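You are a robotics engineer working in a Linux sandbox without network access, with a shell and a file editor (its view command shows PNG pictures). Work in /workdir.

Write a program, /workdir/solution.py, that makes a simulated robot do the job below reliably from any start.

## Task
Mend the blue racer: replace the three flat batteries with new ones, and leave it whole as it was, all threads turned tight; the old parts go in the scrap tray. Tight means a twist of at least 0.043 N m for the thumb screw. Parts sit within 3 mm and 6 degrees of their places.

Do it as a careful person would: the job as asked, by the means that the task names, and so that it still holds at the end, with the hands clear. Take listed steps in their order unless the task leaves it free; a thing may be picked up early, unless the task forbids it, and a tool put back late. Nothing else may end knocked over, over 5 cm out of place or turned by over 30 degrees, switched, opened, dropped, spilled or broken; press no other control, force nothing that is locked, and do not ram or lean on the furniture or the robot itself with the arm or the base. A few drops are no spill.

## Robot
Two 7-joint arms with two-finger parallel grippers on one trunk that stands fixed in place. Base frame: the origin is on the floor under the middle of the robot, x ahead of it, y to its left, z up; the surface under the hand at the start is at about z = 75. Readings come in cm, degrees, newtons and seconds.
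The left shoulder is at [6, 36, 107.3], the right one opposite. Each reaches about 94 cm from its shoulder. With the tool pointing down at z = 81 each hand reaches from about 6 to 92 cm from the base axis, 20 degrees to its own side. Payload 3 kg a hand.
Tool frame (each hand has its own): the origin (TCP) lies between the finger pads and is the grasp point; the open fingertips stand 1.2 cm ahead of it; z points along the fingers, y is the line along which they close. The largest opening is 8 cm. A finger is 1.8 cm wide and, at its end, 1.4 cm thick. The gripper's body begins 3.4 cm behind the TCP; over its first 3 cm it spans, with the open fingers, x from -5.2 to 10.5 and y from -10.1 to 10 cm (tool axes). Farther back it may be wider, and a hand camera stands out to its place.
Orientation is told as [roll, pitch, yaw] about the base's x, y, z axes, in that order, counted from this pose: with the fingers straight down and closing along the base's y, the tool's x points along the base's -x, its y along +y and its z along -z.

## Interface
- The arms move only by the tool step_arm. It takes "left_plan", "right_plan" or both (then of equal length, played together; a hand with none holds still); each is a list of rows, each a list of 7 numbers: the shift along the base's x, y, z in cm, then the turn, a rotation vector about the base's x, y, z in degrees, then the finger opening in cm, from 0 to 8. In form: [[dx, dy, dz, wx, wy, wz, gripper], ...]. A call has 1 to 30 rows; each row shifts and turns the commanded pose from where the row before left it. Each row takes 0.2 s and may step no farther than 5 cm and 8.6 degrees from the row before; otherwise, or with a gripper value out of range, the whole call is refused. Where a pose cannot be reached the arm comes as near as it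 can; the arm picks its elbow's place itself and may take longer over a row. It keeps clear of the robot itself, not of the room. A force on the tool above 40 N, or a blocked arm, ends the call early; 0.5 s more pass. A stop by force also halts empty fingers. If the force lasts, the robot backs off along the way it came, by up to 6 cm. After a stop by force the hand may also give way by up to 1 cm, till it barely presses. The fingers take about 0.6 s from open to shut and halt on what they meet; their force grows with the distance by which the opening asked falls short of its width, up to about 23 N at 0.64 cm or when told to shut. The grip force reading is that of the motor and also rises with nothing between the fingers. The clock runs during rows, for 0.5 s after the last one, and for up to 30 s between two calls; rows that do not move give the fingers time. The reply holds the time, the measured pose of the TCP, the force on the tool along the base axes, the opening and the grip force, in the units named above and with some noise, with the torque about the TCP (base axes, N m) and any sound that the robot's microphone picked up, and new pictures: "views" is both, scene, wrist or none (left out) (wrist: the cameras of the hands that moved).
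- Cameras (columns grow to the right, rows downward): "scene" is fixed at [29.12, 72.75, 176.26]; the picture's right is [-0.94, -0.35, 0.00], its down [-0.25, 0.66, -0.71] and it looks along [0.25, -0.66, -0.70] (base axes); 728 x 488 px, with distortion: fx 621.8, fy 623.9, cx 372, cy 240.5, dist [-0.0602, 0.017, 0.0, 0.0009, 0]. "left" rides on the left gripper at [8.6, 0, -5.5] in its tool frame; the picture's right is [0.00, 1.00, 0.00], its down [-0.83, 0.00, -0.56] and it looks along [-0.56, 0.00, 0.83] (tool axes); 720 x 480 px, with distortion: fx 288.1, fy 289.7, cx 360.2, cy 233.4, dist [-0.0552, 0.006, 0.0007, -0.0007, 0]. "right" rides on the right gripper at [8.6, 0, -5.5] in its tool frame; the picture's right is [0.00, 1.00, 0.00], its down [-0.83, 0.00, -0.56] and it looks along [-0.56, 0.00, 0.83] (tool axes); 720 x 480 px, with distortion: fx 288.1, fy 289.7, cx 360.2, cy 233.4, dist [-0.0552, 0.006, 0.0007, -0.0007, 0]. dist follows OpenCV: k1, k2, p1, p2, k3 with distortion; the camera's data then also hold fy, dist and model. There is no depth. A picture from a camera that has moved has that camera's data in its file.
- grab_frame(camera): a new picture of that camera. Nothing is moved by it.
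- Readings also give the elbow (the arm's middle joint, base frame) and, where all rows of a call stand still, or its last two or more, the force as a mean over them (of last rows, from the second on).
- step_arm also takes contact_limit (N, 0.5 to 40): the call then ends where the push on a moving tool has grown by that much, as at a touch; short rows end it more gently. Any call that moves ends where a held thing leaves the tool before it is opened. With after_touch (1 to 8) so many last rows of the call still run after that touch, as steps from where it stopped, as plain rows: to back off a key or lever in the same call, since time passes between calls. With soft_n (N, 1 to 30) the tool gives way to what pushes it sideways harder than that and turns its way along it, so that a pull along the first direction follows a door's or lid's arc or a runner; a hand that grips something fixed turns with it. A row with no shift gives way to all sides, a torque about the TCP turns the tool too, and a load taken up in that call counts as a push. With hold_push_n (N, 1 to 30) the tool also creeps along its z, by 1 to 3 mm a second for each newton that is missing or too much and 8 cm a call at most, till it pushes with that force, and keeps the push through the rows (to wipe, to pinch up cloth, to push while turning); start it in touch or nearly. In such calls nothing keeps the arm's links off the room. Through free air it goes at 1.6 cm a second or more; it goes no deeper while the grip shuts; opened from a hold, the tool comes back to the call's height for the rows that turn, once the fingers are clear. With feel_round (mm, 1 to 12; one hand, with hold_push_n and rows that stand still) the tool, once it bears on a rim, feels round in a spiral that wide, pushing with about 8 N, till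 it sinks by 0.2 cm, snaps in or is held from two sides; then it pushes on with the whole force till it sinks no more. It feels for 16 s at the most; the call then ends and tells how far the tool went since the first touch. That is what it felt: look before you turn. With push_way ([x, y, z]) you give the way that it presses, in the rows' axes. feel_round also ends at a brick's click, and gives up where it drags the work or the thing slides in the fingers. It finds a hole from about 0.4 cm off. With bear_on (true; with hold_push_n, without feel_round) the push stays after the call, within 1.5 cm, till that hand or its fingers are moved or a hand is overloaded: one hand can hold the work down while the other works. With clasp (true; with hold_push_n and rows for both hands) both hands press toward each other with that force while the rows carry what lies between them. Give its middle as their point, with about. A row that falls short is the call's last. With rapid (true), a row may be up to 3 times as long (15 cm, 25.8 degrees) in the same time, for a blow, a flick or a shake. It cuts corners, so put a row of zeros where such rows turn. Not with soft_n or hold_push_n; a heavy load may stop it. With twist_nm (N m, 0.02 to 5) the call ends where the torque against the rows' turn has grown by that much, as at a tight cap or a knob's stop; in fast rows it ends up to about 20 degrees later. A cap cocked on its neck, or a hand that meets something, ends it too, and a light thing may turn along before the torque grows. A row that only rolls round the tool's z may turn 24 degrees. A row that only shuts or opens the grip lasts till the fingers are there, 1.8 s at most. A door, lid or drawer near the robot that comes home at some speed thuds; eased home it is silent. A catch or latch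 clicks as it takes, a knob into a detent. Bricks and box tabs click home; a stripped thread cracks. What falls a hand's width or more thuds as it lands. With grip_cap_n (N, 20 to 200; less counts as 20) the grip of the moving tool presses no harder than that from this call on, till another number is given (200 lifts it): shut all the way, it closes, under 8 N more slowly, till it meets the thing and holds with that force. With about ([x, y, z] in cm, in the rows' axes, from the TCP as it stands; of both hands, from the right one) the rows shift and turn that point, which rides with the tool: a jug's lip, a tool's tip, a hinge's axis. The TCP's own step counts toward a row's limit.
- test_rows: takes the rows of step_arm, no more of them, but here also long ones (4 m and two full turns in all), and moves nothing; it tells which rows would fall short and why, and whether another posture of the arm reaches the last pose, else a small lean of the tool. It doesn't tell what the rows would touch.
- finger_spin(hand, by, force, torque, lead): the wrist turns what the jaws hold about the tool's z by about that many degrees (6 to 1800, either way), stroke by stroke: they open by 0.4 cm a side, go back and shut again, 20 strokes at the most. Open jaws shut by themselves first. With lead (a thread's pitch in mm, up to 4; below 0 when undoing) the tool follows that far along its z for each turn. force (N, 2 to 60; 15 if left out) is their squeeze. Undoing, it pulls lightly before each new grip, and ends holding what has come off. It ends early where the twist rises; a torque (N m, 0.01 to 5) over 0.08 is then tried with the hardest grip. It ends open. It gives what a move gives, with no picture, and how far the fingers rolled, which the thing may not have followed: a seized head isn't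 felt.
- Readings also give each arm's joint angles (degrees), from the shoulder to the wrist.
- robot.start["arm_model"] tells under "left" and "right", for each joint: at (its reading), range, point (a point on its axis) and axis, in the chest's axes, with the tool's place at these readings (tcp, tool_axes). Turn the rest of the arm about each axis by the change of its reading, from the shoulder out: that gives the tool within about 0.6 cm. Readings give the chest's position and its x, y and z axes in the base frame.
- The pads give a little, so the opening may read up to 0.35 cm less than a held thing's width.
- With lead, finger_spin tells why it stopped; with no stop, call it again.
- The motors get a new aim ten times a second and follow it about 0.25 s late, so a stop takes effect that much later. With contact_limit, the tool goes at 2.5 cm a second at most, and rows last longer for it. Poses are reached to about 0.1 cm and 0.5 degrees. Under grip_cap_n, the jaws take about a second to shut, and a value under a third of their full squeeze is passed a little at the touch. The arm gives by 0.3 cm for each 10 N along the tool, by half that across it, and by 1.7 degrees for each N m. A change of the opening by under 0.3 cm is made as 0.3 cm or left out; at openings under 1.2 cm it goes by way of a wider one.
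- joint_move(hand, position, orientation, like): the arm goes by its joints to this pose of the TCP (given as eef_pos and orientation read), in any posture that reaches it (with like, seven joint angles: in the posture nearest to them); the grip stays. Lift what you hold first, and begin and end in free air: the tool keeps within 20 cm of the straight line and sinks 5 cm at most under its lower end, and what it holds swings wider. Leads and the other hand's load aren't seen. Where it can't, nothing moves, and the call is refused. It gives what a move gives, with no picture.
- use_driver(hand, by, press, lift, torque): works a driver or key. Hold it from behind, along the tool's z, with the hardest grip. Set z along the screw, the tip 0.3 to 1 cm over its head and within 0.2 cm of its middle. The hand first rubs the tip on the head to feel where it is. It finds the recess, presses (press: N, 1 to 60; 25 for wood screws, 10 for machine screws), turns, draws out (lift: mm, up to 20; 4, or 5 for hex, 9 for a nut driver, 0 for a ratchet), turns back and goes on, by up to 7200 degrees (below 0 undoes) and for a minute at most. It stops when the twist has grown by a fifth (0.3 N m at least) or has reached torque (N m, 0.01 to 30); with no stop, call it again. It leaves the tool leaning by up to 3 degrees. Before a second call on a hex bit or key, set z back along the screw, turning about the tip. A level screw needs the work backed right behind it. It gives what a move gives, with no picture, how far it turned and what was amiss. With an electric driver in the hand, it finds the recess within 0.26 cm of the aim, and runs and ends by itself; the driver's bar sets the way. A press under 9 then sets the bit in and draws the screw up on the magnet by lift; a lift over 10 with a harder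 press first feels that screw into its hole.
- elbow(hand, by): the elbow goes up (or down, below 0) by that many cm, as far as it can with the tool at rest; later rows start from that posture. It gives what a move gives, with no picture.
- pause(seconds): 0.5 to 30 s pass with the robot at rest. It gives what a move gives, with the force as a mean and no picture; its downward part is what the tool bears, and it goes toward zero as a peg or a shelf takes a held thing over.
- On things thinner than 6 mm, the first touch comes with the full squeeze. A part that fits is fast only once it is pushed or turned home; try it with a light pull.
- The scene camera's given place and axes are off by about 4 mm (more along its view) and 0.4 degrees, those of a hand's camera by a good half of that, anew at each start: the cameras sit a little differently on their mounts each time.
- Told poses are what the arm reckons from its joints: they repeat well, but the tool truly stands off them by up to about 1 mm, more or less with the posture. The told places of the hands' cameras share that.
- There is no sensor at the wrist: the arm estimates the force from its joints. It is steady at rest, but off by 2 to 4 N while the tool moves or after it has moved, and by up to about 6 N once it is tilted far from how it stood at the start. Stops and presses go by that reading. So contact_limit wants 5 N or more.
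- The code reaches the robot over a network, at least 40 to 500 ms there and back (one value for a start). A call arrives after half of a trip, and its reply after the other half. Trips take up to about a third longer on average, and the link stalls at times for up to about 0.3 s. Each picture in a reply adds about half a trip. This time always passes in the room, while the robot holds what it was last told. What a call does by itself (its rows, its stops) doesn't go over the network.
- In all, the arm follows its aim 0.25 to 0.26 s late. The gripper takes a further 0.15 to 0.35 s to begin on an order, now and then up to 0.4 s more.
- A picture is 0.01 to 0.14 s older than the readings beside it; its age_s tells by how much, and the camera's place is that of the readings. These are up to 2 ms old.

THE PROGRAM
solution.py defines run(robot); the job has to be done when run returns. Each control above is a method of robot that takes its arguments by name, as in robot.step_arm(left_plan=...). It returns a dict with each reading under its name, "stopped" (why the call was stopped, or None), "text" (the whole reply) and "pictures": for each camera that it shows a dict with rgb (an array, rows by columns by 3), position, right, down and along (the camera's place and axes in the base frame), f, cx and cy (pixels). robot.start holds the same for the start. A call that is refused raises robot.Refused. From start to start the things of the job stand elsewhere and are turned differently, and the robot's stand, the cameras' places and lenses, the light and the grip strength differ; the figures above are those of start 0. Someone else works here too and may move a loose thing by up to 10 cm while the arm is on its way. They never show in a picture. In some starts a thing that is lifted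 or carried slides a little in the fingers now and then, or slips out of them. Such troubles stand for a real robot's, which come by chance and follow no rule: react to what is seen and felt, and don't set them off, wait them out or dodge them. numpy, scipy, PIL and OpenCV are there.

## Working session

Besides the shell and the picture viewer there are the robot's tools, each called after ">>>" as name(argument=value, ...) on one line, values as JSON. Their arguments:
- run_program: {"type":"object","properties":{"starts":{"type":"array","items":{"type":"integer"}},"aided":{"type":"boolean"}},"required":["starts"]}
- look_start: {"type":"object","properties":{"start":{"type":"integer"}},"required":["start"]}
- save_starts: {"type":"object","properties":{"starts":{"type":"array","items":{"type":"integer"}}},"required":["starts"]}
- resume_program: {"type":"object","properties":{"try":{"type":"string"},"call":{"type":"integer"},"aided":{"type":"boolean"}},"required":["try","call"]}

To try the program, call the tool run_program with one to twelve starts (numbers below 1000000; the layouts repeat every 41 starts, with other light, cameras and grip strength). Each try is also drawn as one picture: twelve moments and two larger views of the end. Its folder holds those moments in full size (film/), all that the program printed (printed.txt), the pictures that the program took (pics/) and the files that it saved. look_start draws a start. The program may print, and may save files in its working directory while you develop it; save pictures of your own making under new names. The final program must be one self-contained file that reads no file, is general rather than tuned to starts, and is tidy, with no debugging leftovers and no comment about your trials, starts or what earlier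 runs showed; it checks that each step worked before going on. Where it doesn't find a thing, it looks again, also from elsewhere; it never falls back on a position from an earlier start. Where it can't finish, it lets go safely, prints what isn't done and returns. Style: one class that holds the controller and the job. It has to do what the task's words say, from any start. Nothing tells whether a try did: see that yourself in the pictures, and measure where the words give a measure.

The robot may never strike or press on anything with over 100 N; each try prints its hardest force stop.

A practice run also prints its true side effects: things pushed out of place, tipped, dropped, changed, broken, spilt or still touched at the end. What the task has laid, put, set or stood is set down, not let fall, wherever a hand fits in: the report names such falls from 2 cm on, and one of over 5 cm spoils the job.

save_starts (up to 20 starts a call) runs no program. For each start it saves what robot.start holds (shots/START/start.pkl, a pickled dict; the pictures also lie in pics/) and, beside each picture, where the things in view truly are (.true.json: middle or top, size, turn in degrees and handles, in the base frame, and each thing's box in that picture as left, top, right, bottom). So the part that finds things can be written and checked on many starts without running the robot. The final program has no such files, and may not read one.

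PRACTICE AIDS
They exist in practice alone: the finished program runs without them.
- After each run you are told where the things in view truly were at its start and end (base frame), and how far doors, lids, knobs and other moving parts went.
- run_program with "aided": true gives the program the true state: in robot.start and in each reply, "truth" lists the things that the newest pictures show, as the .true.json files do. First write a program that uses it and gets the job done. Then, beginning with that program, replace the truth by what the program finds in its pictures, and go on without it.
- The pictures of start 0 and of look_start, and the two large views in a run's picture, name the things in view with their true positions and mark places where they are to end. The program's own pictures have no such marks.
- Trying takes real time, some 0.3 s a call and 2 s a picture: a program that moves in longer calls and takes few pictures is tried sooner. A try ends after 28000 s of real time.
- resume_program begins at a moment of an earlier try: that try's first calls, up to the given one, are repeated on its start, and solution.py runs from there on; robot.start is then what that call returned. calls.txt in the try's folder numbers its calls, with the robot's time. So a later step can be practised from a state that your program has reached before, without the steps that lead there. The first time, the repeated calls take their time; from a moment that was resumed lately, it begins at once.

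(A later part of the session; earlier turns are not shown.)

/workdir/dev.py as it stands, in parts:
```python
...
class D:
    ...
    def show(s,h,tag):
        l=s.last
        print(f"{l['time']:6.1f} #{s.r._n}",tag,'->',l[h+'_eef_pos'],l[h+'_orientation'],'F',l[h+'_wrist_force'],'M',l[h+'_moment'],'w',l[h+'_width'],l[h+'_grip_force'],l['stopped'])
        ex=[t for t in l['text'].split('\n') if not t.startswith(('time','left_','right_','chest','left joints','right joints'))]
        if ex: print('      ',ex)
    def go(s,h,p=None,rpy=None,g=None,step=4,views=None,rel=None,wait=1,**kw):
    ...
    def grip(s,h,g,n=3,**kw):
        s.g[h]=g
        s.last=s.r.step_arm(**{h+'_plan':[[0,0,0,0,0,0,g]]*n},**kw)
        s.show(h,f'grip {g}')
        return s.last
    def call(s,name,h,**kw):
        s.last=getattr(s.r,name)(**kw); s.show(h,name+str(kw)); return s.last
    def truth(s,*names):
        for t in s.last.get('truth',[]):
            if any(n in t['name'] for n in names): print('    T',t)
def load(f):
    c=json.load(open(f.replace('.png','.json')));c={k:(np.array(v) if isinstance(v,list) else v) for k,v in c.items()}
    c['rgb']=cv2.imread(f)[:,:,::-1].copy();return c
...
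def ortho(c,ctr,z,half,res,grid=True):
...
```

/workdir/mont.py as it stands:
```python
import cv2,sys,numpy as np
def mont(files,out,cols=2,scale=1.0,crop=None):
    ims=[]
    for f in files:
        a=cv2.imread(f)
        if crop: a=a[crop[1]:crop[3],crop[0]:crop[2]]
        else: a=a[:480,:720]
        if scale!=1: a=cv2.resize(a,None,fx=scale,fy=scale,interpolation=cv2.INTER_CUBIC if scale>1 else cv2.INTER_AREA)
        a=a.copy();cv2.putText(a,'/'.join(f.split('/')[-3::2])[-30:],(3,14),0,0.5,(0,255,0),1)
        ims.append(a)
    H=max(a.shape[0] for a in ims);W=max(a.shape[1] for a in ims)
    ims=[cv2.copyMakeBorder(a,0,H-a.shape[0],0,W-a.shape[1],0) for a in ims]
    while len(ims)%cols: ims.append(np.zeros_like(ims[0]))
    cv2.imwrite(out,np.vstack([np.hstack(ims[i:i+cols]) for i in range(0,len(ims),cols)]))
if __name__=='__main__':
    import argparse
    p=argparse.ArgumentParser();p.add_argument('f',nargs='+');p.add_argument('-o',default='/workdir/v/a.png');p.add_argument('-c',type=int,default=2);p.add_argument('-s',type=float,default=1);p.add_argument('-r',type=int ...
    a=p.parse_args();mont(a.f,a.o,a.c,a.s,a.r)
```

>>> run_program(starts=[0], aided=true)

```text
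start 0: the program ran to its end; ended at 52 s after 26 calls; force stops 0; side effects: none; picture: runs/005_start0/film.png
truly, at the start (base frame, cm): fresh battery middle [64.3, -24.7, 77.7], turned -90.0 degrees; fresh battery middle [64.3, -28.5, 77.7], turned -90.0 degrees; fresh battery middle [64.3, -32.3, 77.7], turned -90.0 degrees; cell cover middle [73.3, -8.9, 83.6], turned -90.0 degrees; thumb screw middle [73.3, -13.9, 83.5], turned -90.0 degrees; rally scrap top [65.5, 12.7, 76.8], turned -90.0 degrees; scrap tray middle [65.5, 12.7, 77.9], turned -90.0 degrees; blue racer middle [73.3, -8.2, 80.5], turned -90.0 degrees; battery job board middle [70.5, -8.0, 78.6], turned -90.0 degrees
truly, at the end (base frame, cm): fresh battery middle [64.3, -24.7, 77.7], turned -90.0 degrees; fresh battery middle [64.3, -28.5, 77.7], turned -90.0 degrees; fresh battery middle [64.3, -32.3, 77.7], turned -90.0 degrees; cell cover middle [73.3, -8.9, 83.6], turned -90.0 degrees; thumb screw middle [73.4, -13.9, 83.5], turned -90.0 degrees; rally scrap top [65.5, 12.7, 76.8], turned -90.0 degrees; blue racer middle [73.3, -8.1, 80.5], turned -90.0 degrees; scrap tray middle [65.5, 12.7, 77.9], turned -90.0 degrees; battery job board middle [70.5, -8.0, 78.6], turned -90.0 degrees; screwdriver middle [89.2, 16.3, 75.8], turned -70.0 degrees; test button middle [95.0, 2.0, 77.0], slid to -0.0 (shut 0.0, open 0.3); battery tester middle [99.0, 2.0, 76.5], turned -90.0 degrees; blue racer leaflet middle [100.4, -25.3, 88.3], turned -90.0 degrees; charger switch middle [105.0, 19.4, 77.9], slid to 0.0 (shut 0.0, open 1.4); duster middle [89.0, 38.0, 75.3], its own corners [[80.4, 44.5, 75.1], [80.4, 43.9, 75.3], [80.8, 44.0, 75.4], [81.2, 44.3, 75.6]],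 27% lying open; front charger spring middle [107.6, 19.5, 78.3], slid to -0.0 (shut 0.0, open 0.3)
truly, parts that move: test button slides from 0 (shut) to 3 (open) mm: -0 at the start, -0 to -0 on the way, -0 at the end; charger switch slides from 0 (shut) to 14 (open) mm: 0 at the start, 0 to 0 on the way, 0 at the end; tester spring slides from 0 (shut) to 3 (open) mm: -0 at the start, -0 to -0 on the way, -0 at the end; front charger spring slides from 0 (shut) to 3 (open) mm: -0 at the start, -0 to -0 on the way, -0 at the end
8.   85.5] None g0 -> [73.29, -17.98, 85.48] [0.0, 0.1, -0.3] F [-1.3, 1.8, 0.6] M [-0.27, -0.19, 0.04] w 0.0 16.0 None
  34.3 #18 go [ 73.3 -18.   83.5] None g0 -> [73.25, -18.0, 84.31] [0.0, 0.1, -0.3] F [-1.0, 0.1, 2.7] M [-0.11, -0.16, -0.06] w 0.0 16.5 stopped in row 16 (right hand): the force on the tool changed by as much as was asked; the commanded pose now lies on the row's line, as far along as the tool got
       ["stopped in row 16 (right hand): the force on the tool changed by as much as was asked; the commanded pose now lies on the row's line, as far along as the tool got"]
  36.0 #19 go [ 73.3 -18.   90. ] None g0 -> [73.38, -18.05, 89.98] [0.0, 0.1, -0.3] F [0.4, 0.9, -1.4] M [-0.15, -0.06, -0.15] w 0.0 15.9 None
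  37.7 #20 go [ 65 -18  90] None g0 -> [64.99, -18.0, 90.05] [0.0, 0.1, -0.3] F [0.1, -0.1, 0.3] M [-0.06, 0.02, -0.04] w 0.0 16.3 None
  39.5 #21 go [ 65 -18  80] None g0 -> [64.97, -17.98, 79.95] [0.0, 0.1, -0.3] F [-1.7, 0.4, -1.4] M [-0.04, -0.13, -0.02] w 0.0 16.3 None
  41.8 #22 go [ 65 -18  78] None g0 -> [65.04, -17.98, 79.67] [0.1, 0.0, -0.3] F [-0.6, 1.2, 1.8] M [-0.14, -0.08, -0.02] w 0.0 16.3 stopped in row 7 (right hand): the force on the tool changed by as much as was asked; the commanded pose now lies on the row's line, as far along as the tool got
       ["stopped in row 7 (right hand): the force on the tool changed by as much as was asked; the commanded pose now lies on the row's line, as far along as the tool got"]
  43.2 #23 go [ 65 -18  82] None g0 -> [64.97, -18.02, 81.97] [0.1, 0.0, -0.3] F [-0.1, 1.0, -1.5] M [-0.15, -0.02, -0.1] w 0.0 16.5 None
  44.7 #24 go [ 61 -22  82] None g0 -> [60.95, -21.96, 82.04] [0.2, 0.0, -0.4] F [0.8, 1.5, -0.6] M [-0.15, 0.07, -0.06] w 0.0 15.9 None
  46.0 #25 go [ 60 -22  79] None g0 -> [59.99, -22.0, 78.96] [0.1, 0.0, -0.3] F [-1.0, 3.0, 1.1] M [-0.27, -0.07, 0.03] w 0.0 16.5 None
  49.9 #26 go [ 60 -22  77] None g0 -> [60.07, -22.01, 77.81] [0.1, 0.0, -0.3] F [-1.8, 2.3, 2.2] M [-0.33, -0.17, 0.07] w 0.0 16.4 stopped in row 15 (right hand): the force on the tool changed by as much as was asked; the commanded pose now lies on the row's line, as far along as the tool got
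       ["stopped in row 15 (right hand): the force on the tool changed by as much as was asked; the commanded pose now lies on the row's line, as far along as the tool got"]
  52.0 #27 go [ 60 -22  90] None g0 -> [59.98, -22.01, 90.01] [0.1, 0.0, -0.3] F [-1.5, 0.8, -1.4] M [-0.25, -0.19, 0.01] w 0.0 16.8 None
```

```bash
cd /workdir; grep -v '^   ' runs/005_start0/printed.txt | cut -c1-170; ls runs/005_start0/pics/*.png; python3 mont.py $(ls runs/005_start0/pics/*.png | grep -v 000_ | head -6) -c 2
```

```text
  10.5 #6 go [ 73.3 -13.9  88. ] (0, 0, 0) g0 -> [73.3, -13.87, 88.03] [-0.1, 0.2, -0.3] F [-0.2, 1.4, 0.7] M [-0.21, -0.15, -0.03] w 0.0 16.2 None
  13.3 #7 go [ 60  15 100] (0, 0, -60) g8 -> [60.01, 14.97, 99.98] [-0.1, 0.0, -60.1] F [1.1, 0.4, -1.9] M [-0.17, 0.28, -0.12] w 8.01 0.1 None
  15.2 #8 go [68  4 92] (-25, -15, -60) g8 -> [68.0, 4.09, 92.02] [-25.1, -15.0, -60.1] F [-1.1, 0.6, -2.9] M [-0.5, 0.21, -0.02] w 8.01 0.2 None
  16.7 #9 go [ 73.3 -13.9  86.2] None g0 -> [73.33, -13.86, 86.27] [-0.1, 0.2, -0.3] F [-0.7, 2.1, 0.1] M [-0.32, -0.13, -0.02] w 0.0 16.0 None
  19.7 #10 go [ 73.3 -13.9  85. ] None g0 -> [73.33, -13.85, 85.69] [-0.1, 0.2, -0.3] F [0.9, 2.6, 1.5] M [-0.32, 0.13, 0.04] w 0.0 16.2 stopped in row 10 (right hand): t
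  21.7 #12 go [ 73.3 -13.9  87. ] None g0 -> [73.28, -13.99, 86.91] [-0.1, 0.2, -0.3] F [-1.1, 2.3, 0.5] M [-0.23, -0.17, -0.04] w 0.0 16.3 None
  23.1 #13 go [ 73.3 -10.   86. ] None g0 -> [73.3, -9.93, 86.03] [-0.2, 0.2, -0.3] F [-0.3, 0.5, 0.5] M [-0.12, 0.05, -0.01] w 0.0 15.8 None
  26.2 #14 go [ 73.3 -10.   84.5] None g0 -> [73.33, -9.93, 85.38] [-0.1, 0.2, -0.3] F [-0.5, -0.3, 2.1] M [-0.04, -0.05, -0.04] w 0.0 16.3 stopped in row 11 (right hand)
  27.6 #15 go [ 73.3 -10.   88. ] None g0 -> [73.26, -10.03, 87.95] [-0.1, 0.2, -0.3] F [-1.0, 3.5, -1.2] M [-0.34, -0.2, 0.08] w 0.0 16.7 None
  29.1 #16 go [ 73.3 -18.   88. ] None g0 -> [73.29, -17.96, 88.01] [0.1, 0.1, -0.4] F [0.0, 1.7, 0.2] M [-0.27, 0.06, -0.08] w 0.0 16.3 None
  30.3 #17 go [ 73.3 -18.   85.5] None g0 -> [73.29, -17.98, 85.48] [0.0, 0.1, -0.3] F [-1.3, 1.8, 0.6] M [-0.27, -0.19, 0.04] w 0.0 16.0 None
  34.3 #18 go [ 73.3 -18.   83.5] None g0 -> [73.25, -18.0, 84.31] [0.0, 0.1, -0.3] F [-1.0, 0.1, 2.7] M [-0.11, -0.16, -0.06] w 0.0 16.5 stopped in row 16 (right hand): 
  36.0 #19 go [ 73.3 -18.   90. ] None g0 -> [73.38, -18.05, 89.98] [0.0, 0.1, -0.3] F [0.4, 0.9, -1.4] M [-0.15, -0.06, -0.15] w 0.0 15.9 None
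  37.7 #20 go [ 65 -18  90] None g0 -> [64.99, -18.0, 90.05] [0.0, 0.1, -0.3] F [0.1, -0.1, 0.3] M [-0.06, 0.02, -0.04] w 0.0 16.3 None
  39.5 #21 go [ 65 -18  80] None g0 -> [64.97, -17.98, 79.95] [0.0, 0.1, -0.3] F [-1.7, 0.4, -1.4] M [-0.04, -0.13, -0.02] w 0.0 16.3 None
  41.8 #22 go [ 65 -18  78] None g0 -> [65.04, -17.98, 79.67] [0.1, 0.0, -0.3] F [-0.6, 1.2, 1.8] M [-0.14, -0.08, -0.02] w 0.0 16.3 stopped in row 7 (right hand): the fo
  43.2 #23 go [ 65 -18  82] None g0 -> [64.97, -18.02, 81.97] [0.1, 0.0, -0.3] F [-0.1, 1.0, -1.5] M [-0.15, -0.02, -0.1] w 0.0 16.5 None
  44.7 #24 go [ 61 -22  82] None g0 -> [60.95, -21.96, 82.04] [0.2, 0.0, -0.4] F [0.8, 1.5, -0.6] M [-0.15, 0.07, -0.06] w 0.0 15.9 None
  46.0 #25 go [ 60 -22  79] None g0 -> [59.99, -22.0, 78.96] [0.1, 0.0, -0.3] F [-1.0, 3.0, 1.1] M [-0.27, -0.07, 0.03] w 0.0 16.5 None
  49.9 #26 go [ 60 -22  77] None g0 -> [60.07, -22.01, 77.81] [0.1, 0.0, -0.3] F [-1.8, 2.3, 2.2] M [-0.33, -0.17, 0.07] w 0.0 16.4 stopped in row 15 (right hand): the fo
  52.0 #27 go [ 60 -22  90] None g0 -> [59.98, -22.01, 90.01] [0.1, 0.0, -0.3] F [-1.5, 0.8, -1.4] M [-0.25, -0.19, 0.01] w 0.0 16.8 None
runs/005_start0/pics/000_left.png
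runs/005_start0/pics/000_right.png
runs/005_start0/pics/000_scene.png
runs/005_start0/pics/003_right.png
runs/005_start0/pics/009_left.png
runs/005_start0/pics/010_right.png
runs/005_start0/pics/011_right.png
runs/005_start0/pics/013_left.png
runs/005_start0/pics/016_right.png
runs/005_start0/pics/021_right.png
runs/005_start0/pics/027_right.png
runs/005_start0/pics/032_right.png
```

View /workdir/v/a.png

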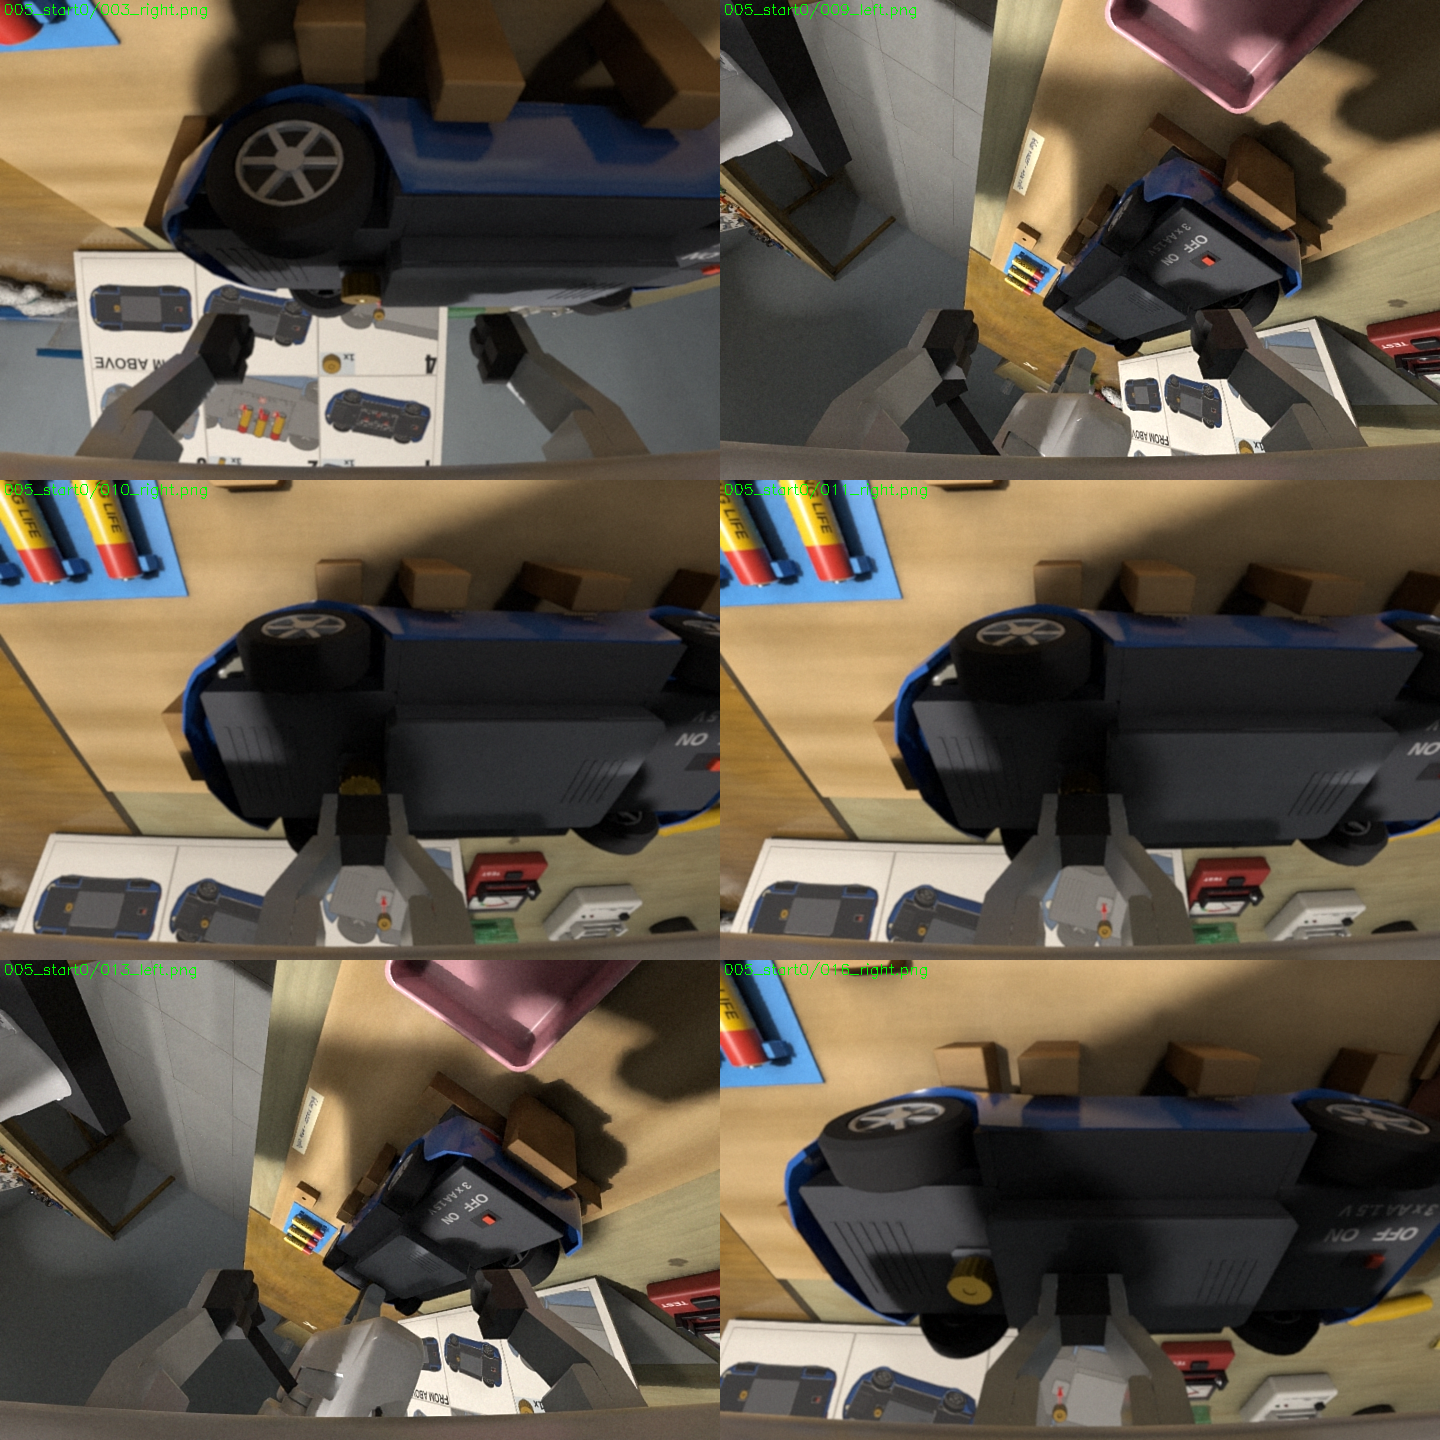

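```bash
cd /workdir; python3 -c "
from dev import *
c=load('runs/004_start0/pics/005_right.png')
a=ortho(c,[73.3,-8.9],84.15,(6,13),0.02)
c=load('runs/004_start0/pics/002_right.png')
b=ortho(c,[73.3,-8.9],83.1,(6,13),0.02)
cv2.imwrite('v/a.png',np.vstack([a,b]))
"
```

```text
(no output)
```

View /workdir/v/a.png

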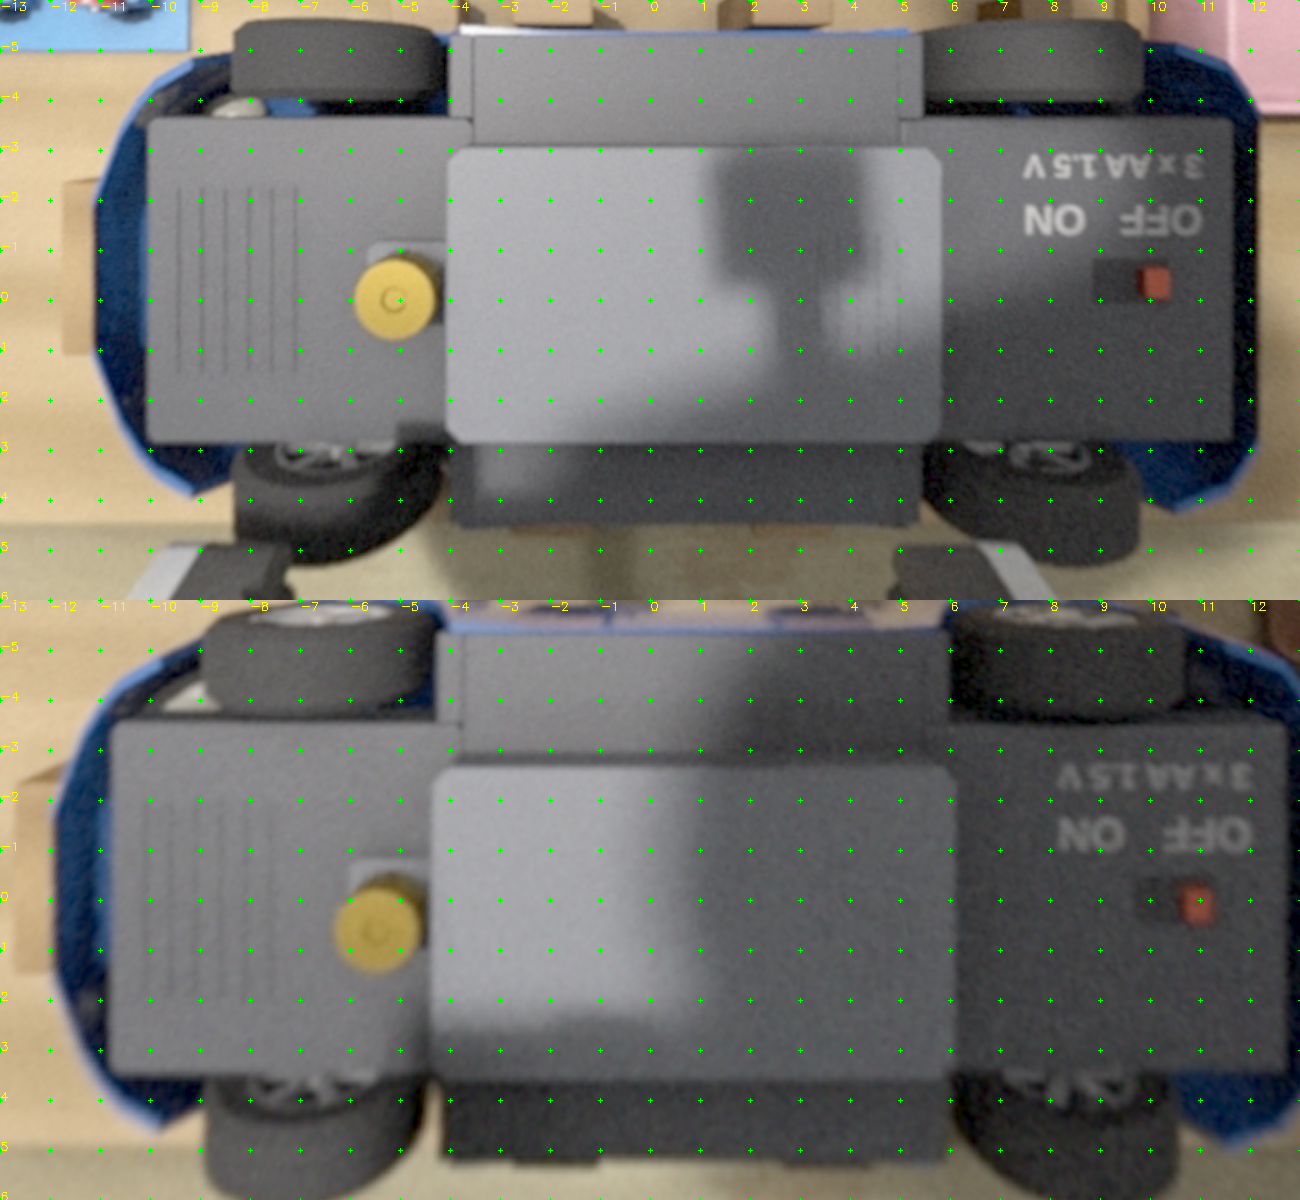

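```bash
cd /workdir; cat > solution.py <<'E'
import sys; sys.path.insert(0,'/workdir')
from dev import *
def run(robot):
    d=D(robot)
    d.go('left',[45,30,112])
    d.go('right',[73.3,-13.9,88],(0,0,0),g=2.8)
    d.go('right',[73.3,-13.9,86.0],wait=2)
    d.go('right',[73.3,-13.9,85],step=0.05,contact_limit=6,views='wrist')
    d.go('right',[73.3,-13.9,85.48],wait=3,views='wrist')
    d.grip('right',0,views='wrist',grip_cap_n=20)
    d.truth('screw','cover','racer')
    for i in range(8):
        r=d.call('finger_spin','right',hand='right',by=-360,force=20,lead=-0.7)
        d.last=robot.grab_frame(camera='right') if 0 else d.last
        x=robot.grab_frame(camera='right')
        print([t for t in x['truth'] if 'screw' in t['name'] or 'cover' in t['name']])
        if i==0: print(x.keys(), x['text'])
        if r['right_width']<2: break
    d.go('right',rel=[0,0,3],views='wrist')
    d.truth('screw','cover','racer')
E
```

```text
(no output)
```

>>> run_program(starts=[0], aided=true)

```text
start 0: the program ran to its end; ended at 27 s after 9 calls; force stops 0; side effects: none; picture: runs/006_start0/film.png
truly, at the start (base frame, cm): fresh battery middle [64.3, -24.7, 77.7], turned -90.0 degrees; fresh battery middle [64.3, -28.5, 77.7], turned -90.0 degrees; fresh battery middle [64.3, -32.3, 77.7], turned -90.0 degrees; cell cover middle [73.3, -8.9, 83.6], turned -90.0 degrees; thumb screw middle [73.3, -13.9, 83.5], turned -90.0 degrees; rally scrap top [65.5, 12.7, 76.8], turned -90.0 degrees; scrap tray middle [65.5, 12.7, 77.9], turned -90.0 degrees; blue racer middle [73.3, -8.2, 80.5], turned -90.0 degrees; battery job board middle [70.5, -8.0, 78.6], turned -90.0 degrees
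truly, at the end (base frame, cm): fresh battery middle [64.3, -24.7, 77.7], turned -90.0 degrees; fresh battery middle [64.3, -28.5, 77.7], turned -90.0 degrees; fresh battery middle [64.3, -32.3, 77.7], turned -90.0 degrees; cell cover middle [73.3, -8.9, 83.6], turned -90.0 degrees; thumb screw middle [73.3, -13.9, 83.5], turned 62.0 degrees; rally scrap top [65.5, 12.7, 76.8], turned -90.0 degrees; blue racer middle [73.3, -8.1, 80.5], turned -90.0 degrees; battery job board middle [70.5, -8.0, 78.6], turned -90.0 degrees; blue racer leaflet middle [100.4, -25.3, 88.3], turned -90.0 degrees; test button middle [95.0, 2.0, 77.0], slid to -0.0 (shut 0.0, open 0.3); scrap tray middle [65.5, 12.7, 77.9], turned -90.0 degrees; battery tester middle [99.0, 2.0, 76.5], turned -90.0 degrees; screwdriver middle [89.2, 16.3, 75.8], turned -70.0 degrees
truly, parts that move: test button slides from 0 (shut) to 3 (open) mm: -0 at the start, -0 to -0 on the way, -0 at the end; tester spring slides from 0 (shut) to 3 (open) mm: -0 at the start, -0 to -0 on the way, -0 at the end
0.1, -0.1] F [-0.6, 0.7, -0.2] M [-0.13, -0.09, 0.0] w 2.75 0.0 None
  15.7 #7 grip 0 -> [73.23, -13.94, 85.46] [0.1, -0.1, -0.1] F [-0.6, 0.8, 0.1] M [-0.13, -0.08, 0.0] w 1.5 19.2 None
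    T {'name': 'cell cover', 'centre': [73.3, -8.9, 83.6], 'size': [11.8, 5.9, 1.0], 'yaw': -90.0, 'tilt': 0, 'foot_top_z': [83.1, 84.2]}
    T {'name': 'thumb screw', 'centre': [73.3, -13.9, 83.5], 'size': [1.6, 1.6, 2.0], 'yaw': -90.0, 'tilt': 0, 'foot_top_z': [82.5, 84.5]}
    T {'name': 'blue racer', 'centre': [73.3, -8.2, 80.5], 'size': [25.5, 11.4, 7.5], 'yaw': -90.0, 'tilt': 0, 'foot_top_z': [76.7, 84.3]}
    T {'name': 'blue racer leaflet', 'centre': [100.4, -25.3, 88.3], 'size': [42.0, 19.3, 26.5], 'yaw': -90.0, 'tilt': 0, 'foot_top_z': [75.0, 101.5]}
    T {'name': 'screwdriver', 'centre': [89.2, 16.3, 75.8], 'size': [13.4, 1.9, 1.6], 'yaw': -70.0, 'tilt': 0, 'foot_top_z': [75.0, 76.6]}
  24.6 #8 finger_spin{'hand': 'right', 'by': -360, 'force': 20, 'lead': -0.7} -> [73.31, -13.87, 85.87] [0.1, 0.0, -130.0] F [-0.5, 0.9, 0.2] M [-0.19, -0.02, -0.1] w 0.0 0.7 the grip shut on nothing
       ['fingers rolled: -230.0', 'strokes: 2', 'stopped: the grip shut on nothing']
[{'name': 'cell cover', 'centre': [73.3, -8.9, 83.6], 'size': [11.8, 5.9, 1.0], 'yaw': -90.0, 'tilt': 0, 'foot_top_z': [83.1, 84.2]}, {'name': 'thumb screw', 'centre': [73.3, -13.9, 83.5], 'size': [1.6, 1.6, 2.0], 'yaw': 62.0, 'tilt': 0, 'foot_top_z': [82.5, 84.5]}, {'name': 'screwdriver', 'centre': [89.2, 16.3, 75.8], 'size': [13.4, 1.9, 1.6], 'yaw': -70.0, 'tilt': 0, 'foot_top_z': [75.0, 76.6]}]
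dict_keys(['stopped', 'text', 'taken', 'truth', 'pictures']) taken
  26.4 #10 go [ 73.31 -13.87  88.87] None g0 -> [73.29, -13.86, 88.84] [0.0, 0.0, -130.0] F [-1.4, 2.4, -0.1] M [-0.36, -0.17, -0.15] w 0.0 1.3 None
    T {'name': 'cell cover', 'centre': [73.3, -8.9, 83.6], 'size': [11.8, 5.9, 1.0], 'yaw': -90.0, 'tilt': 0, 'foot_top_z': [83.1, 84.2]}
    T {'name': 'thumb screw', 'centre': [73.3, -13.9, 83.5], 'size': [1.6, 1.6, 2.0], 'yaw': 62.0, 'tilt': 0, 'foot_top_z': [82.5, 84.5]}
    T {'name': 'blue racer', 'centre': [73.3, -8.1, 80.5], 'size': [25.5, 11.4, 7.5], 'yaw': -90.0, 'tilt': 0, 'foot_top_z': [76.7, 84.3]}
    T {'name': 'blue racer leaflet', 'centre': [100.4, -25.3, 88.3], 'size': [42.0, 19.3, 26.5], 'yaw': -90.0, 'tilt': 0, 'foot_top_z': [75.0, 101.5]}
    T {'name': 'screwdriver', 'centre': [89.2, 16.3, 75.8], 'size': [13.4, 1.9, 1.6], 'yaw': -70.0, 'tilt': 0, 'foot_top_z': [75.0, 76.6]}
```

```bash
cd /workdir; cat $(ls -d runs/* | tail -1)/printed.txt | cut -c1-420
```

```text
   2.1 #2 go [ 45  30 112] None g8 -> [44.94, 29.98, 112.0] [-0.1, 0.0, 0.0] F [1.5, -0.1, -1.8] M [0.09, 0.16, -0.23] w 8.01 0.1 None
   5.0 #3 go [ 73.3 -13.9  88. ] (0, 0, 0) g2.8 -> [73.32, -13.89, 87.91] [0.0, 0.0, -0.1] F [-1.5, 2.6, 1.3] M [-0.34, -0.18, -0.06] w 2.75 0.1 None
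   6.5 #4 go [ 73.3 -13.9  86. ] None g2.8 -> [73.28, -13.92, 86.08] [0.1, -0.1, -0.1] F [-1.9, 0.8, 1.0] M [-0.1, -0.22, -0.03] w 2.75 0.1 None
  11.7 #5 go [ 73.3 -13.9  85. ] None g2.8 -> [73.34, -13.92, 85.37] [0.1, -0.1, -0.1] F [-0.4, 0.7, 1.5] M [-0.23, -0.16, 0.0] w 2.75 0.1 stopped in row 21 (right hand): the force on the tool changed by as much as was asked; the commanded pose now lies on the row's line, as far along as the tool got
       ["stopped in row 21 (right hand): the force on the tool changed by as much as was asked; the commanded pose now lies on the row's line, as far along as the tool got"]
  13.5 #6 go [ 73.3  -13.9   85.48] None g2.8 -> [73.23, -13.95, 85.46] [0.1, -0.1, -0.1] F [-0.6, 0.7, -0.2] M [-0.13, -0.09, 0.0] w 2.75 0.0 None
  15.7 #7 grip 0 -> [73.23, -13.94, 85.46] [0.1, -0.1, -0.1] F [-0.6, 0.8, 0.1] M [-0.13, -0.08, 0.0] w 1.5 19.2 None
    T {'name': 'cell cover', 'centre': [73.3, -8.9, 83.6], 'size': [11.8, 5.9, 1.0], 'yaw': -90.0, 'tilt': 0, 'foot_top_z': [83.1, 84.2]}
    T {'name': 'thumb screw', 'centre': [73.3, -13.9, 83.5], 'size': [1.6, 1.6, 2.0], 'yaw': -90.0, 'tilt': 0, 'foot_top_z': [82.5, 84.5]}
    T {'name': 'blue racer', 'centre': [73.3, -8.2, 80.5], 'size': [25.5, 11.4, 7.5], 'yaw': -90.0, 'tilt': 0, 'foot_top_z': [76.7, 84.3]}
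    T {'name': 'blue racer leaflet', 'centre': [100.4, -25.3, 88.3], 'size': [42.0, 19.3, 26.5], 'yaw': -90.0, 'tilt': 0, 'foot_top_z': [75.0, 101.5]}
    T {'name': 'screwdriver', 'centre': [89.2, 16.3, 75.8], 'size': [13.4, 1.9, 1.6], 'yaw': -70.0, 'tilt': 0, 'foot_top_z': [75.0, 76.6]}
  24.6 #8 finger_spin{'hand': 'right', 'by': -360, 'force': 20, 'lead': -0.7} -> [73.31, -13.87, 85.87] [0.1, 0.0, -130.0] F [-0.5, 0.9, 0.2] M [-0.19, -0.02, -0.1] w 0.0 0.7 the grip shut on nothing
       ['fingers rolled: -230.0', 'strokes: 2', 'stopped: the grip shut on nothing']
[{'name': 'cell cover', 'centre': [73.3, -8.9, 83.6], 'size': [11.8, 5.9, 1.0], 'yaw': -90.0, 'tilt': 0, 'foot_top_z': [83.1, 84.2]}, {'name': 'thumb screw', 'centre': [73.3, -13.9, 83.5], 'size': [1.6, 1.6, 2.0], 'yaw': 62.0, 'tilt': 0, 'foot_top_z': [82.5, 84.5]}, {'name': 'screwdriver', 'centre': [89.2, 16.3, 75.8], 'size': [13.4, 1.9, 1.6], 'yaw': -70.0, 'tilt': 0, 'foot_top_z': [75.0, 76.6]}]
dict_keys(['stopped', 'text', 'taken', 'truth', 'pictures']) taken
  26.4 #10 go [ 73.31 -13.87  88.87] None g0 -> [73.29, -13.86, 88.84] [0.0, 0.0, -130.0] F [-1.4, 2.4, -0.1] M [-0.36, -0.17, -0.15] w 0.0 1.3 None
    T {'name': 'cell cover', 'centre': [73.3, -8.9, 83.6], 'size': [11.8, 5.9, 1.0], 'yaw': -90.0, 'tilt': 0, 'foot_top_z': [83.1, 84.2]}
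    T {'name': 'thumb screw', 'centre': [73.3, -13.9, 83.5], 'size': [1.6, 1.6, 2.0], 'yaw': 62.0, 'tilt': 0, 'foot_top_z': [82.5, 84.5]}
    T {'name': 'blue racer', 'centre': [73.3, -8.1, 80.5], 'size': [25.5, 11.4, 7.5], 'yaw': -90.0, 'tilt': 0, 'foot_top_z': [76.7, 84.3]}
    T {'name': 'blue racer leaflet', 'centre': [100.4, -25.3, 88.3], 'size': [42.0, 19.3, 26.5], 'yaw': -90.0, 'tilt': 0, 'foot_top_z': [75.0, 101.5]}
    T {'name': 'screwdriver', 'centre': [89.2, 16.3, 75.8], 'size': [13.4, 1.9, 1.6], 'yaw': -70.0, 'tilt': 0, 'foot_top_z': [75.0, 76.6]}
```

```bash
cd /workdir; cat > solution.py <<'E'
import sys; sys.path.insert(0,'/workdir')
from dev import *
def roll(d,h,deg,dz=0,g=None,step=24,pre=0,wait=1,**kw):
    n=int(np.ceil(abs(deg)/step))
    if g is not None: d.g[h]=g
    z=[[0,0,0,0,0,0,d.g[h]]]
    d.last=d.r.step_arm(**{h+'_plan':z*pre+[[0,0,dz/n,0,0,deg/n,d.g[h]]]*n+z*wait},**kw);d.show(h,f'roll {deg}')
def scr(d):
    print('      ',[(t['name'],t['centre'],t['yaw'],t['tilt'],t['foot_top_z']) for t in d.last['truth'] if t['name'] in('thumb screw','cell cover','blue racer')])
def run(robot):
    d=D(robot);h='right'
    d.go('left',[45,30,112])
    d.go(h,[73.3,-13.9,88],(0,0,0),g=2.8)
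    roll(d,h,-90)
    d.go(h,[73.3,-13.9,86.0],wait=2)
    d.go(h,[73.3,-13.9,85.48],wait=3,views='wrist')
    for i in range(12):
        d.grip(h,0,n=1,grip_cap_n=20)
        roll(d,h,300,dz=0.04,views='wrist');scr(d)
        d.go(h,rel=[0,0,0],g=2.6)
        roll(d,h,-300)
E
```

```text
(no output)
```

>>> run_program(starts=[0], aided=true)

```text
start 0: the program ran to its end; ended at 140 s after 53 calls; force stops 0; side effects: none; picture: runs/007_start0/film.png
truly, at the start (base frame, cm): fresh battery middle [64.3, -24.7, 77.7], turned -90.0 degrees; fresh battery middle [64.3, -28.5, 77.7], turned -90.0 degrees; fresh battery middle [64.3, -32.3, 77.7], turned -90.0 degrees; cell cover middle [73.3, -8.9, 83.6], turned -90.0 degrees; thumb screw middle [73.3, -13.9, 83.5], turned -90.0 degrees; rally scrap top [65.5, 12.7, 76.8], turned -90.0 degrees; scrap tray middle [65.5, 12.7, 77.9], turned -90.0 degrees; blue racer middle [73.3, -8.2, 80.5], turned -90.0 degrees; battery job board middle [70.5, -8.0, 78.6], turned -90.0 degrees
truly, at the end (base frame, cm): fresh battery middle [64.3, -24.7, 77.7], turned -90.0 degrees; fresh battery middle [64.3, -28.5, 77.7], turned -90.0 degrees; fresh battery middle [64.3, -32.3, 77.7], turned -90.0 degrees; cell cover middle [73.2, -8.9, 83.6], turned -90.0 degrees; thumb screw middle [73.3, -13.9, 83.9], turned -135.0 degrees; rally scrap top [65.5, 12.7, 76.8], turned -90.0 degrees; blue racer middle [73.2, -8.1, 80.5], turned -90.0 degrees; battery job board middle [70.5, -8.0, 78.6], turned -90.0 degrees; test button middle [95.0, 2.0, 77.0], slid to -0.0 (shut 0.0, open 0.3); blue racer leaflet middle [100.4, -25.3, 88.3], turned -90.0 degrees; scrap tray middle [65.5, 12.7,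 77.9], turned -90.0 degrees; battery tester middle [99.0, 2.0, 76.5], turned -90.0 degrees; screwdriver middle [89.2, 16.3, 75.8], turned -70.0 degrees; rechargeable battery middle [113.0, 3.4, 75.9], turned -84.0 degrees
truly, parts that move: test button slides from 0 (shut) to 3 (open) mm: -0 at the start, -0 to -0 on the way, -0 at the end
], 45.0, 0, [82.9, 84.9]), ('blue racer', [73.3, -8.1, 80.5], -90.0, 0, [76.7, 84.3])]
 103.4 #41 go [ 73.25 -13.84  85.51] None g2.6 -> [73.25, -13.85, 85.5] [0.1, 0.2, -150.0] F [-0.4, 0.0, -0.3] M [-0.13, -0.05, 0.0] w 2.58 0.1 None
 107.0 #42 roll -300 -> [73.29, -13.82, 85.55] [0.1, 0.0, -90.1] F [-0.6, 0.3, 0.0] M [-0.04, -0.17, -0.04] w 2.58 0.0 None
 108.7 #43 grip 0 -> [73.3, -13.84, 85.54] [0.1, 0.0, -89.9] F [-0.4, 0.3, -0.3] M [-0.04, -0.15, -0.04] w 1.48 20.1 None
 112.4 #44 roll 300 -> [73.28, -13.85, 85.54] [-0.2, 0.1, -149.8] F [-0.2, 0.9, -0.4] M [-0.16, 0.02, -0.08] w 1.48 19.7 None
       [('cell cover', [73.3, -8.9, 83.6], -90.0, 0, [83.1, 84.2]), ('thumb screw', [73.3, -13.9, 83.9], -15.0, 0, [82.9, 84.9]), ('blue racer', [73.3, -8.1, 80.5], -90.0, 0, [76.7, 84.3])]
 114.2 #45 go [ 73.28 -13.85  85.54] None g2.6 -> [73.28, -13.86, 85.53] [-0.2, 0.1, -149.9] F [-0.3, 1.0, -0.4] M [-0.17, 0.02, -0.08] w 2.58 0.0 None
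 117.9 #46 roll -300 -> [73.28, -13.88, 85.53] [0.0, 0.1, -90.2] F [0.0, 1.6, -0.5] M [-0.24, 0.01, 0.03] w 2.58 0.0 None
 119.6 #47 grip 0 -> [73.28, -13.88, 85.52] [0.0, 0.1, -90.1] F [-0.1, 1.3, -0.7] M [-0.16, 0.02, -0.01] w 1.48 19.9 None
 123.2 #48 roll 300 -> [73.27, -13.86, 85.52] [0.0, 0.0, -149.9] F [-0.7, 2.7, -0.5] M [-0.37, -0.17, -0.05] w 1.48 20.5 None
       [('cell cover', [73.3, -8.9, 83.6], -90.0, 0, [83.1, 84.2]), ('thumb screw', [73.3, -13.9, 83.9], -75.0, 0, [82.9, 84.9]), ('blue racer', [73.3, -8.1, 80.5], -90.0, 0, [76.7, 84.3])]
 125.2 #49 go [ 73.27 -13.86  85.52] None g2.6 -> [73.27, -13.88, 85.52] [0.0, 0.0, -149.9] F [-0.8, 2.7, -0.7] M [-0.35, -0.18, -0.05] w 2.58 0.1 None
 128.9 #50 roll -300 -> [73.28, -13.82, 85.52] [0.0, 0.1, -90.1] F [-0.1, 1.2, -0.2] M [-0.26, -0.05, 0.0] w 2.58 0.1 None
 130.6 #51 grip 0 -> [73.29, -13.85, 85.52] [0.0, 0.1, -89.9] F [-0.1, 1.0, -0.2] M [-0.24, -0.05, -0.01] w 1.48 20.9 None
 134.3 #52 roll 300 -> [73.29, -13.88, 85.51] [-0.3, 0.0, -149.7] F [-0.7, 2.8, 2.1] M [-0.22, -0.11, -0.01] w 1.48 20.7 None
       [('cell cover', [73.2, -8.9, 83.6], -90.0, 0, [83.1, 84.2]), ('thumb screw', [73.3, -13.9, 83.9], -135.0, 0, [82.9, 84.9]), ('blue racer', [73.2, -8.1, 80.5], -90.0, 0, [76.7, 84.3])]
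 135.9 #53 go [ 73.29 -13.88  85.51] None g2.6 -> [73.3, -13.88, 85.52] [-0.2, 0.0, -149.8] F [-0.4, 2.7, 1.7] M [-0.22, -0.11, -0.01] w 2.58 0.1 None
 139.6 #54 roll -300 -> [73.29, -13.86, 85.52] [0.3, -0.1, -90.2] F [-2.7, 0.9, 1.0] M [-0.15, -0.26, 0.06] w 2.58 0.2 None
```

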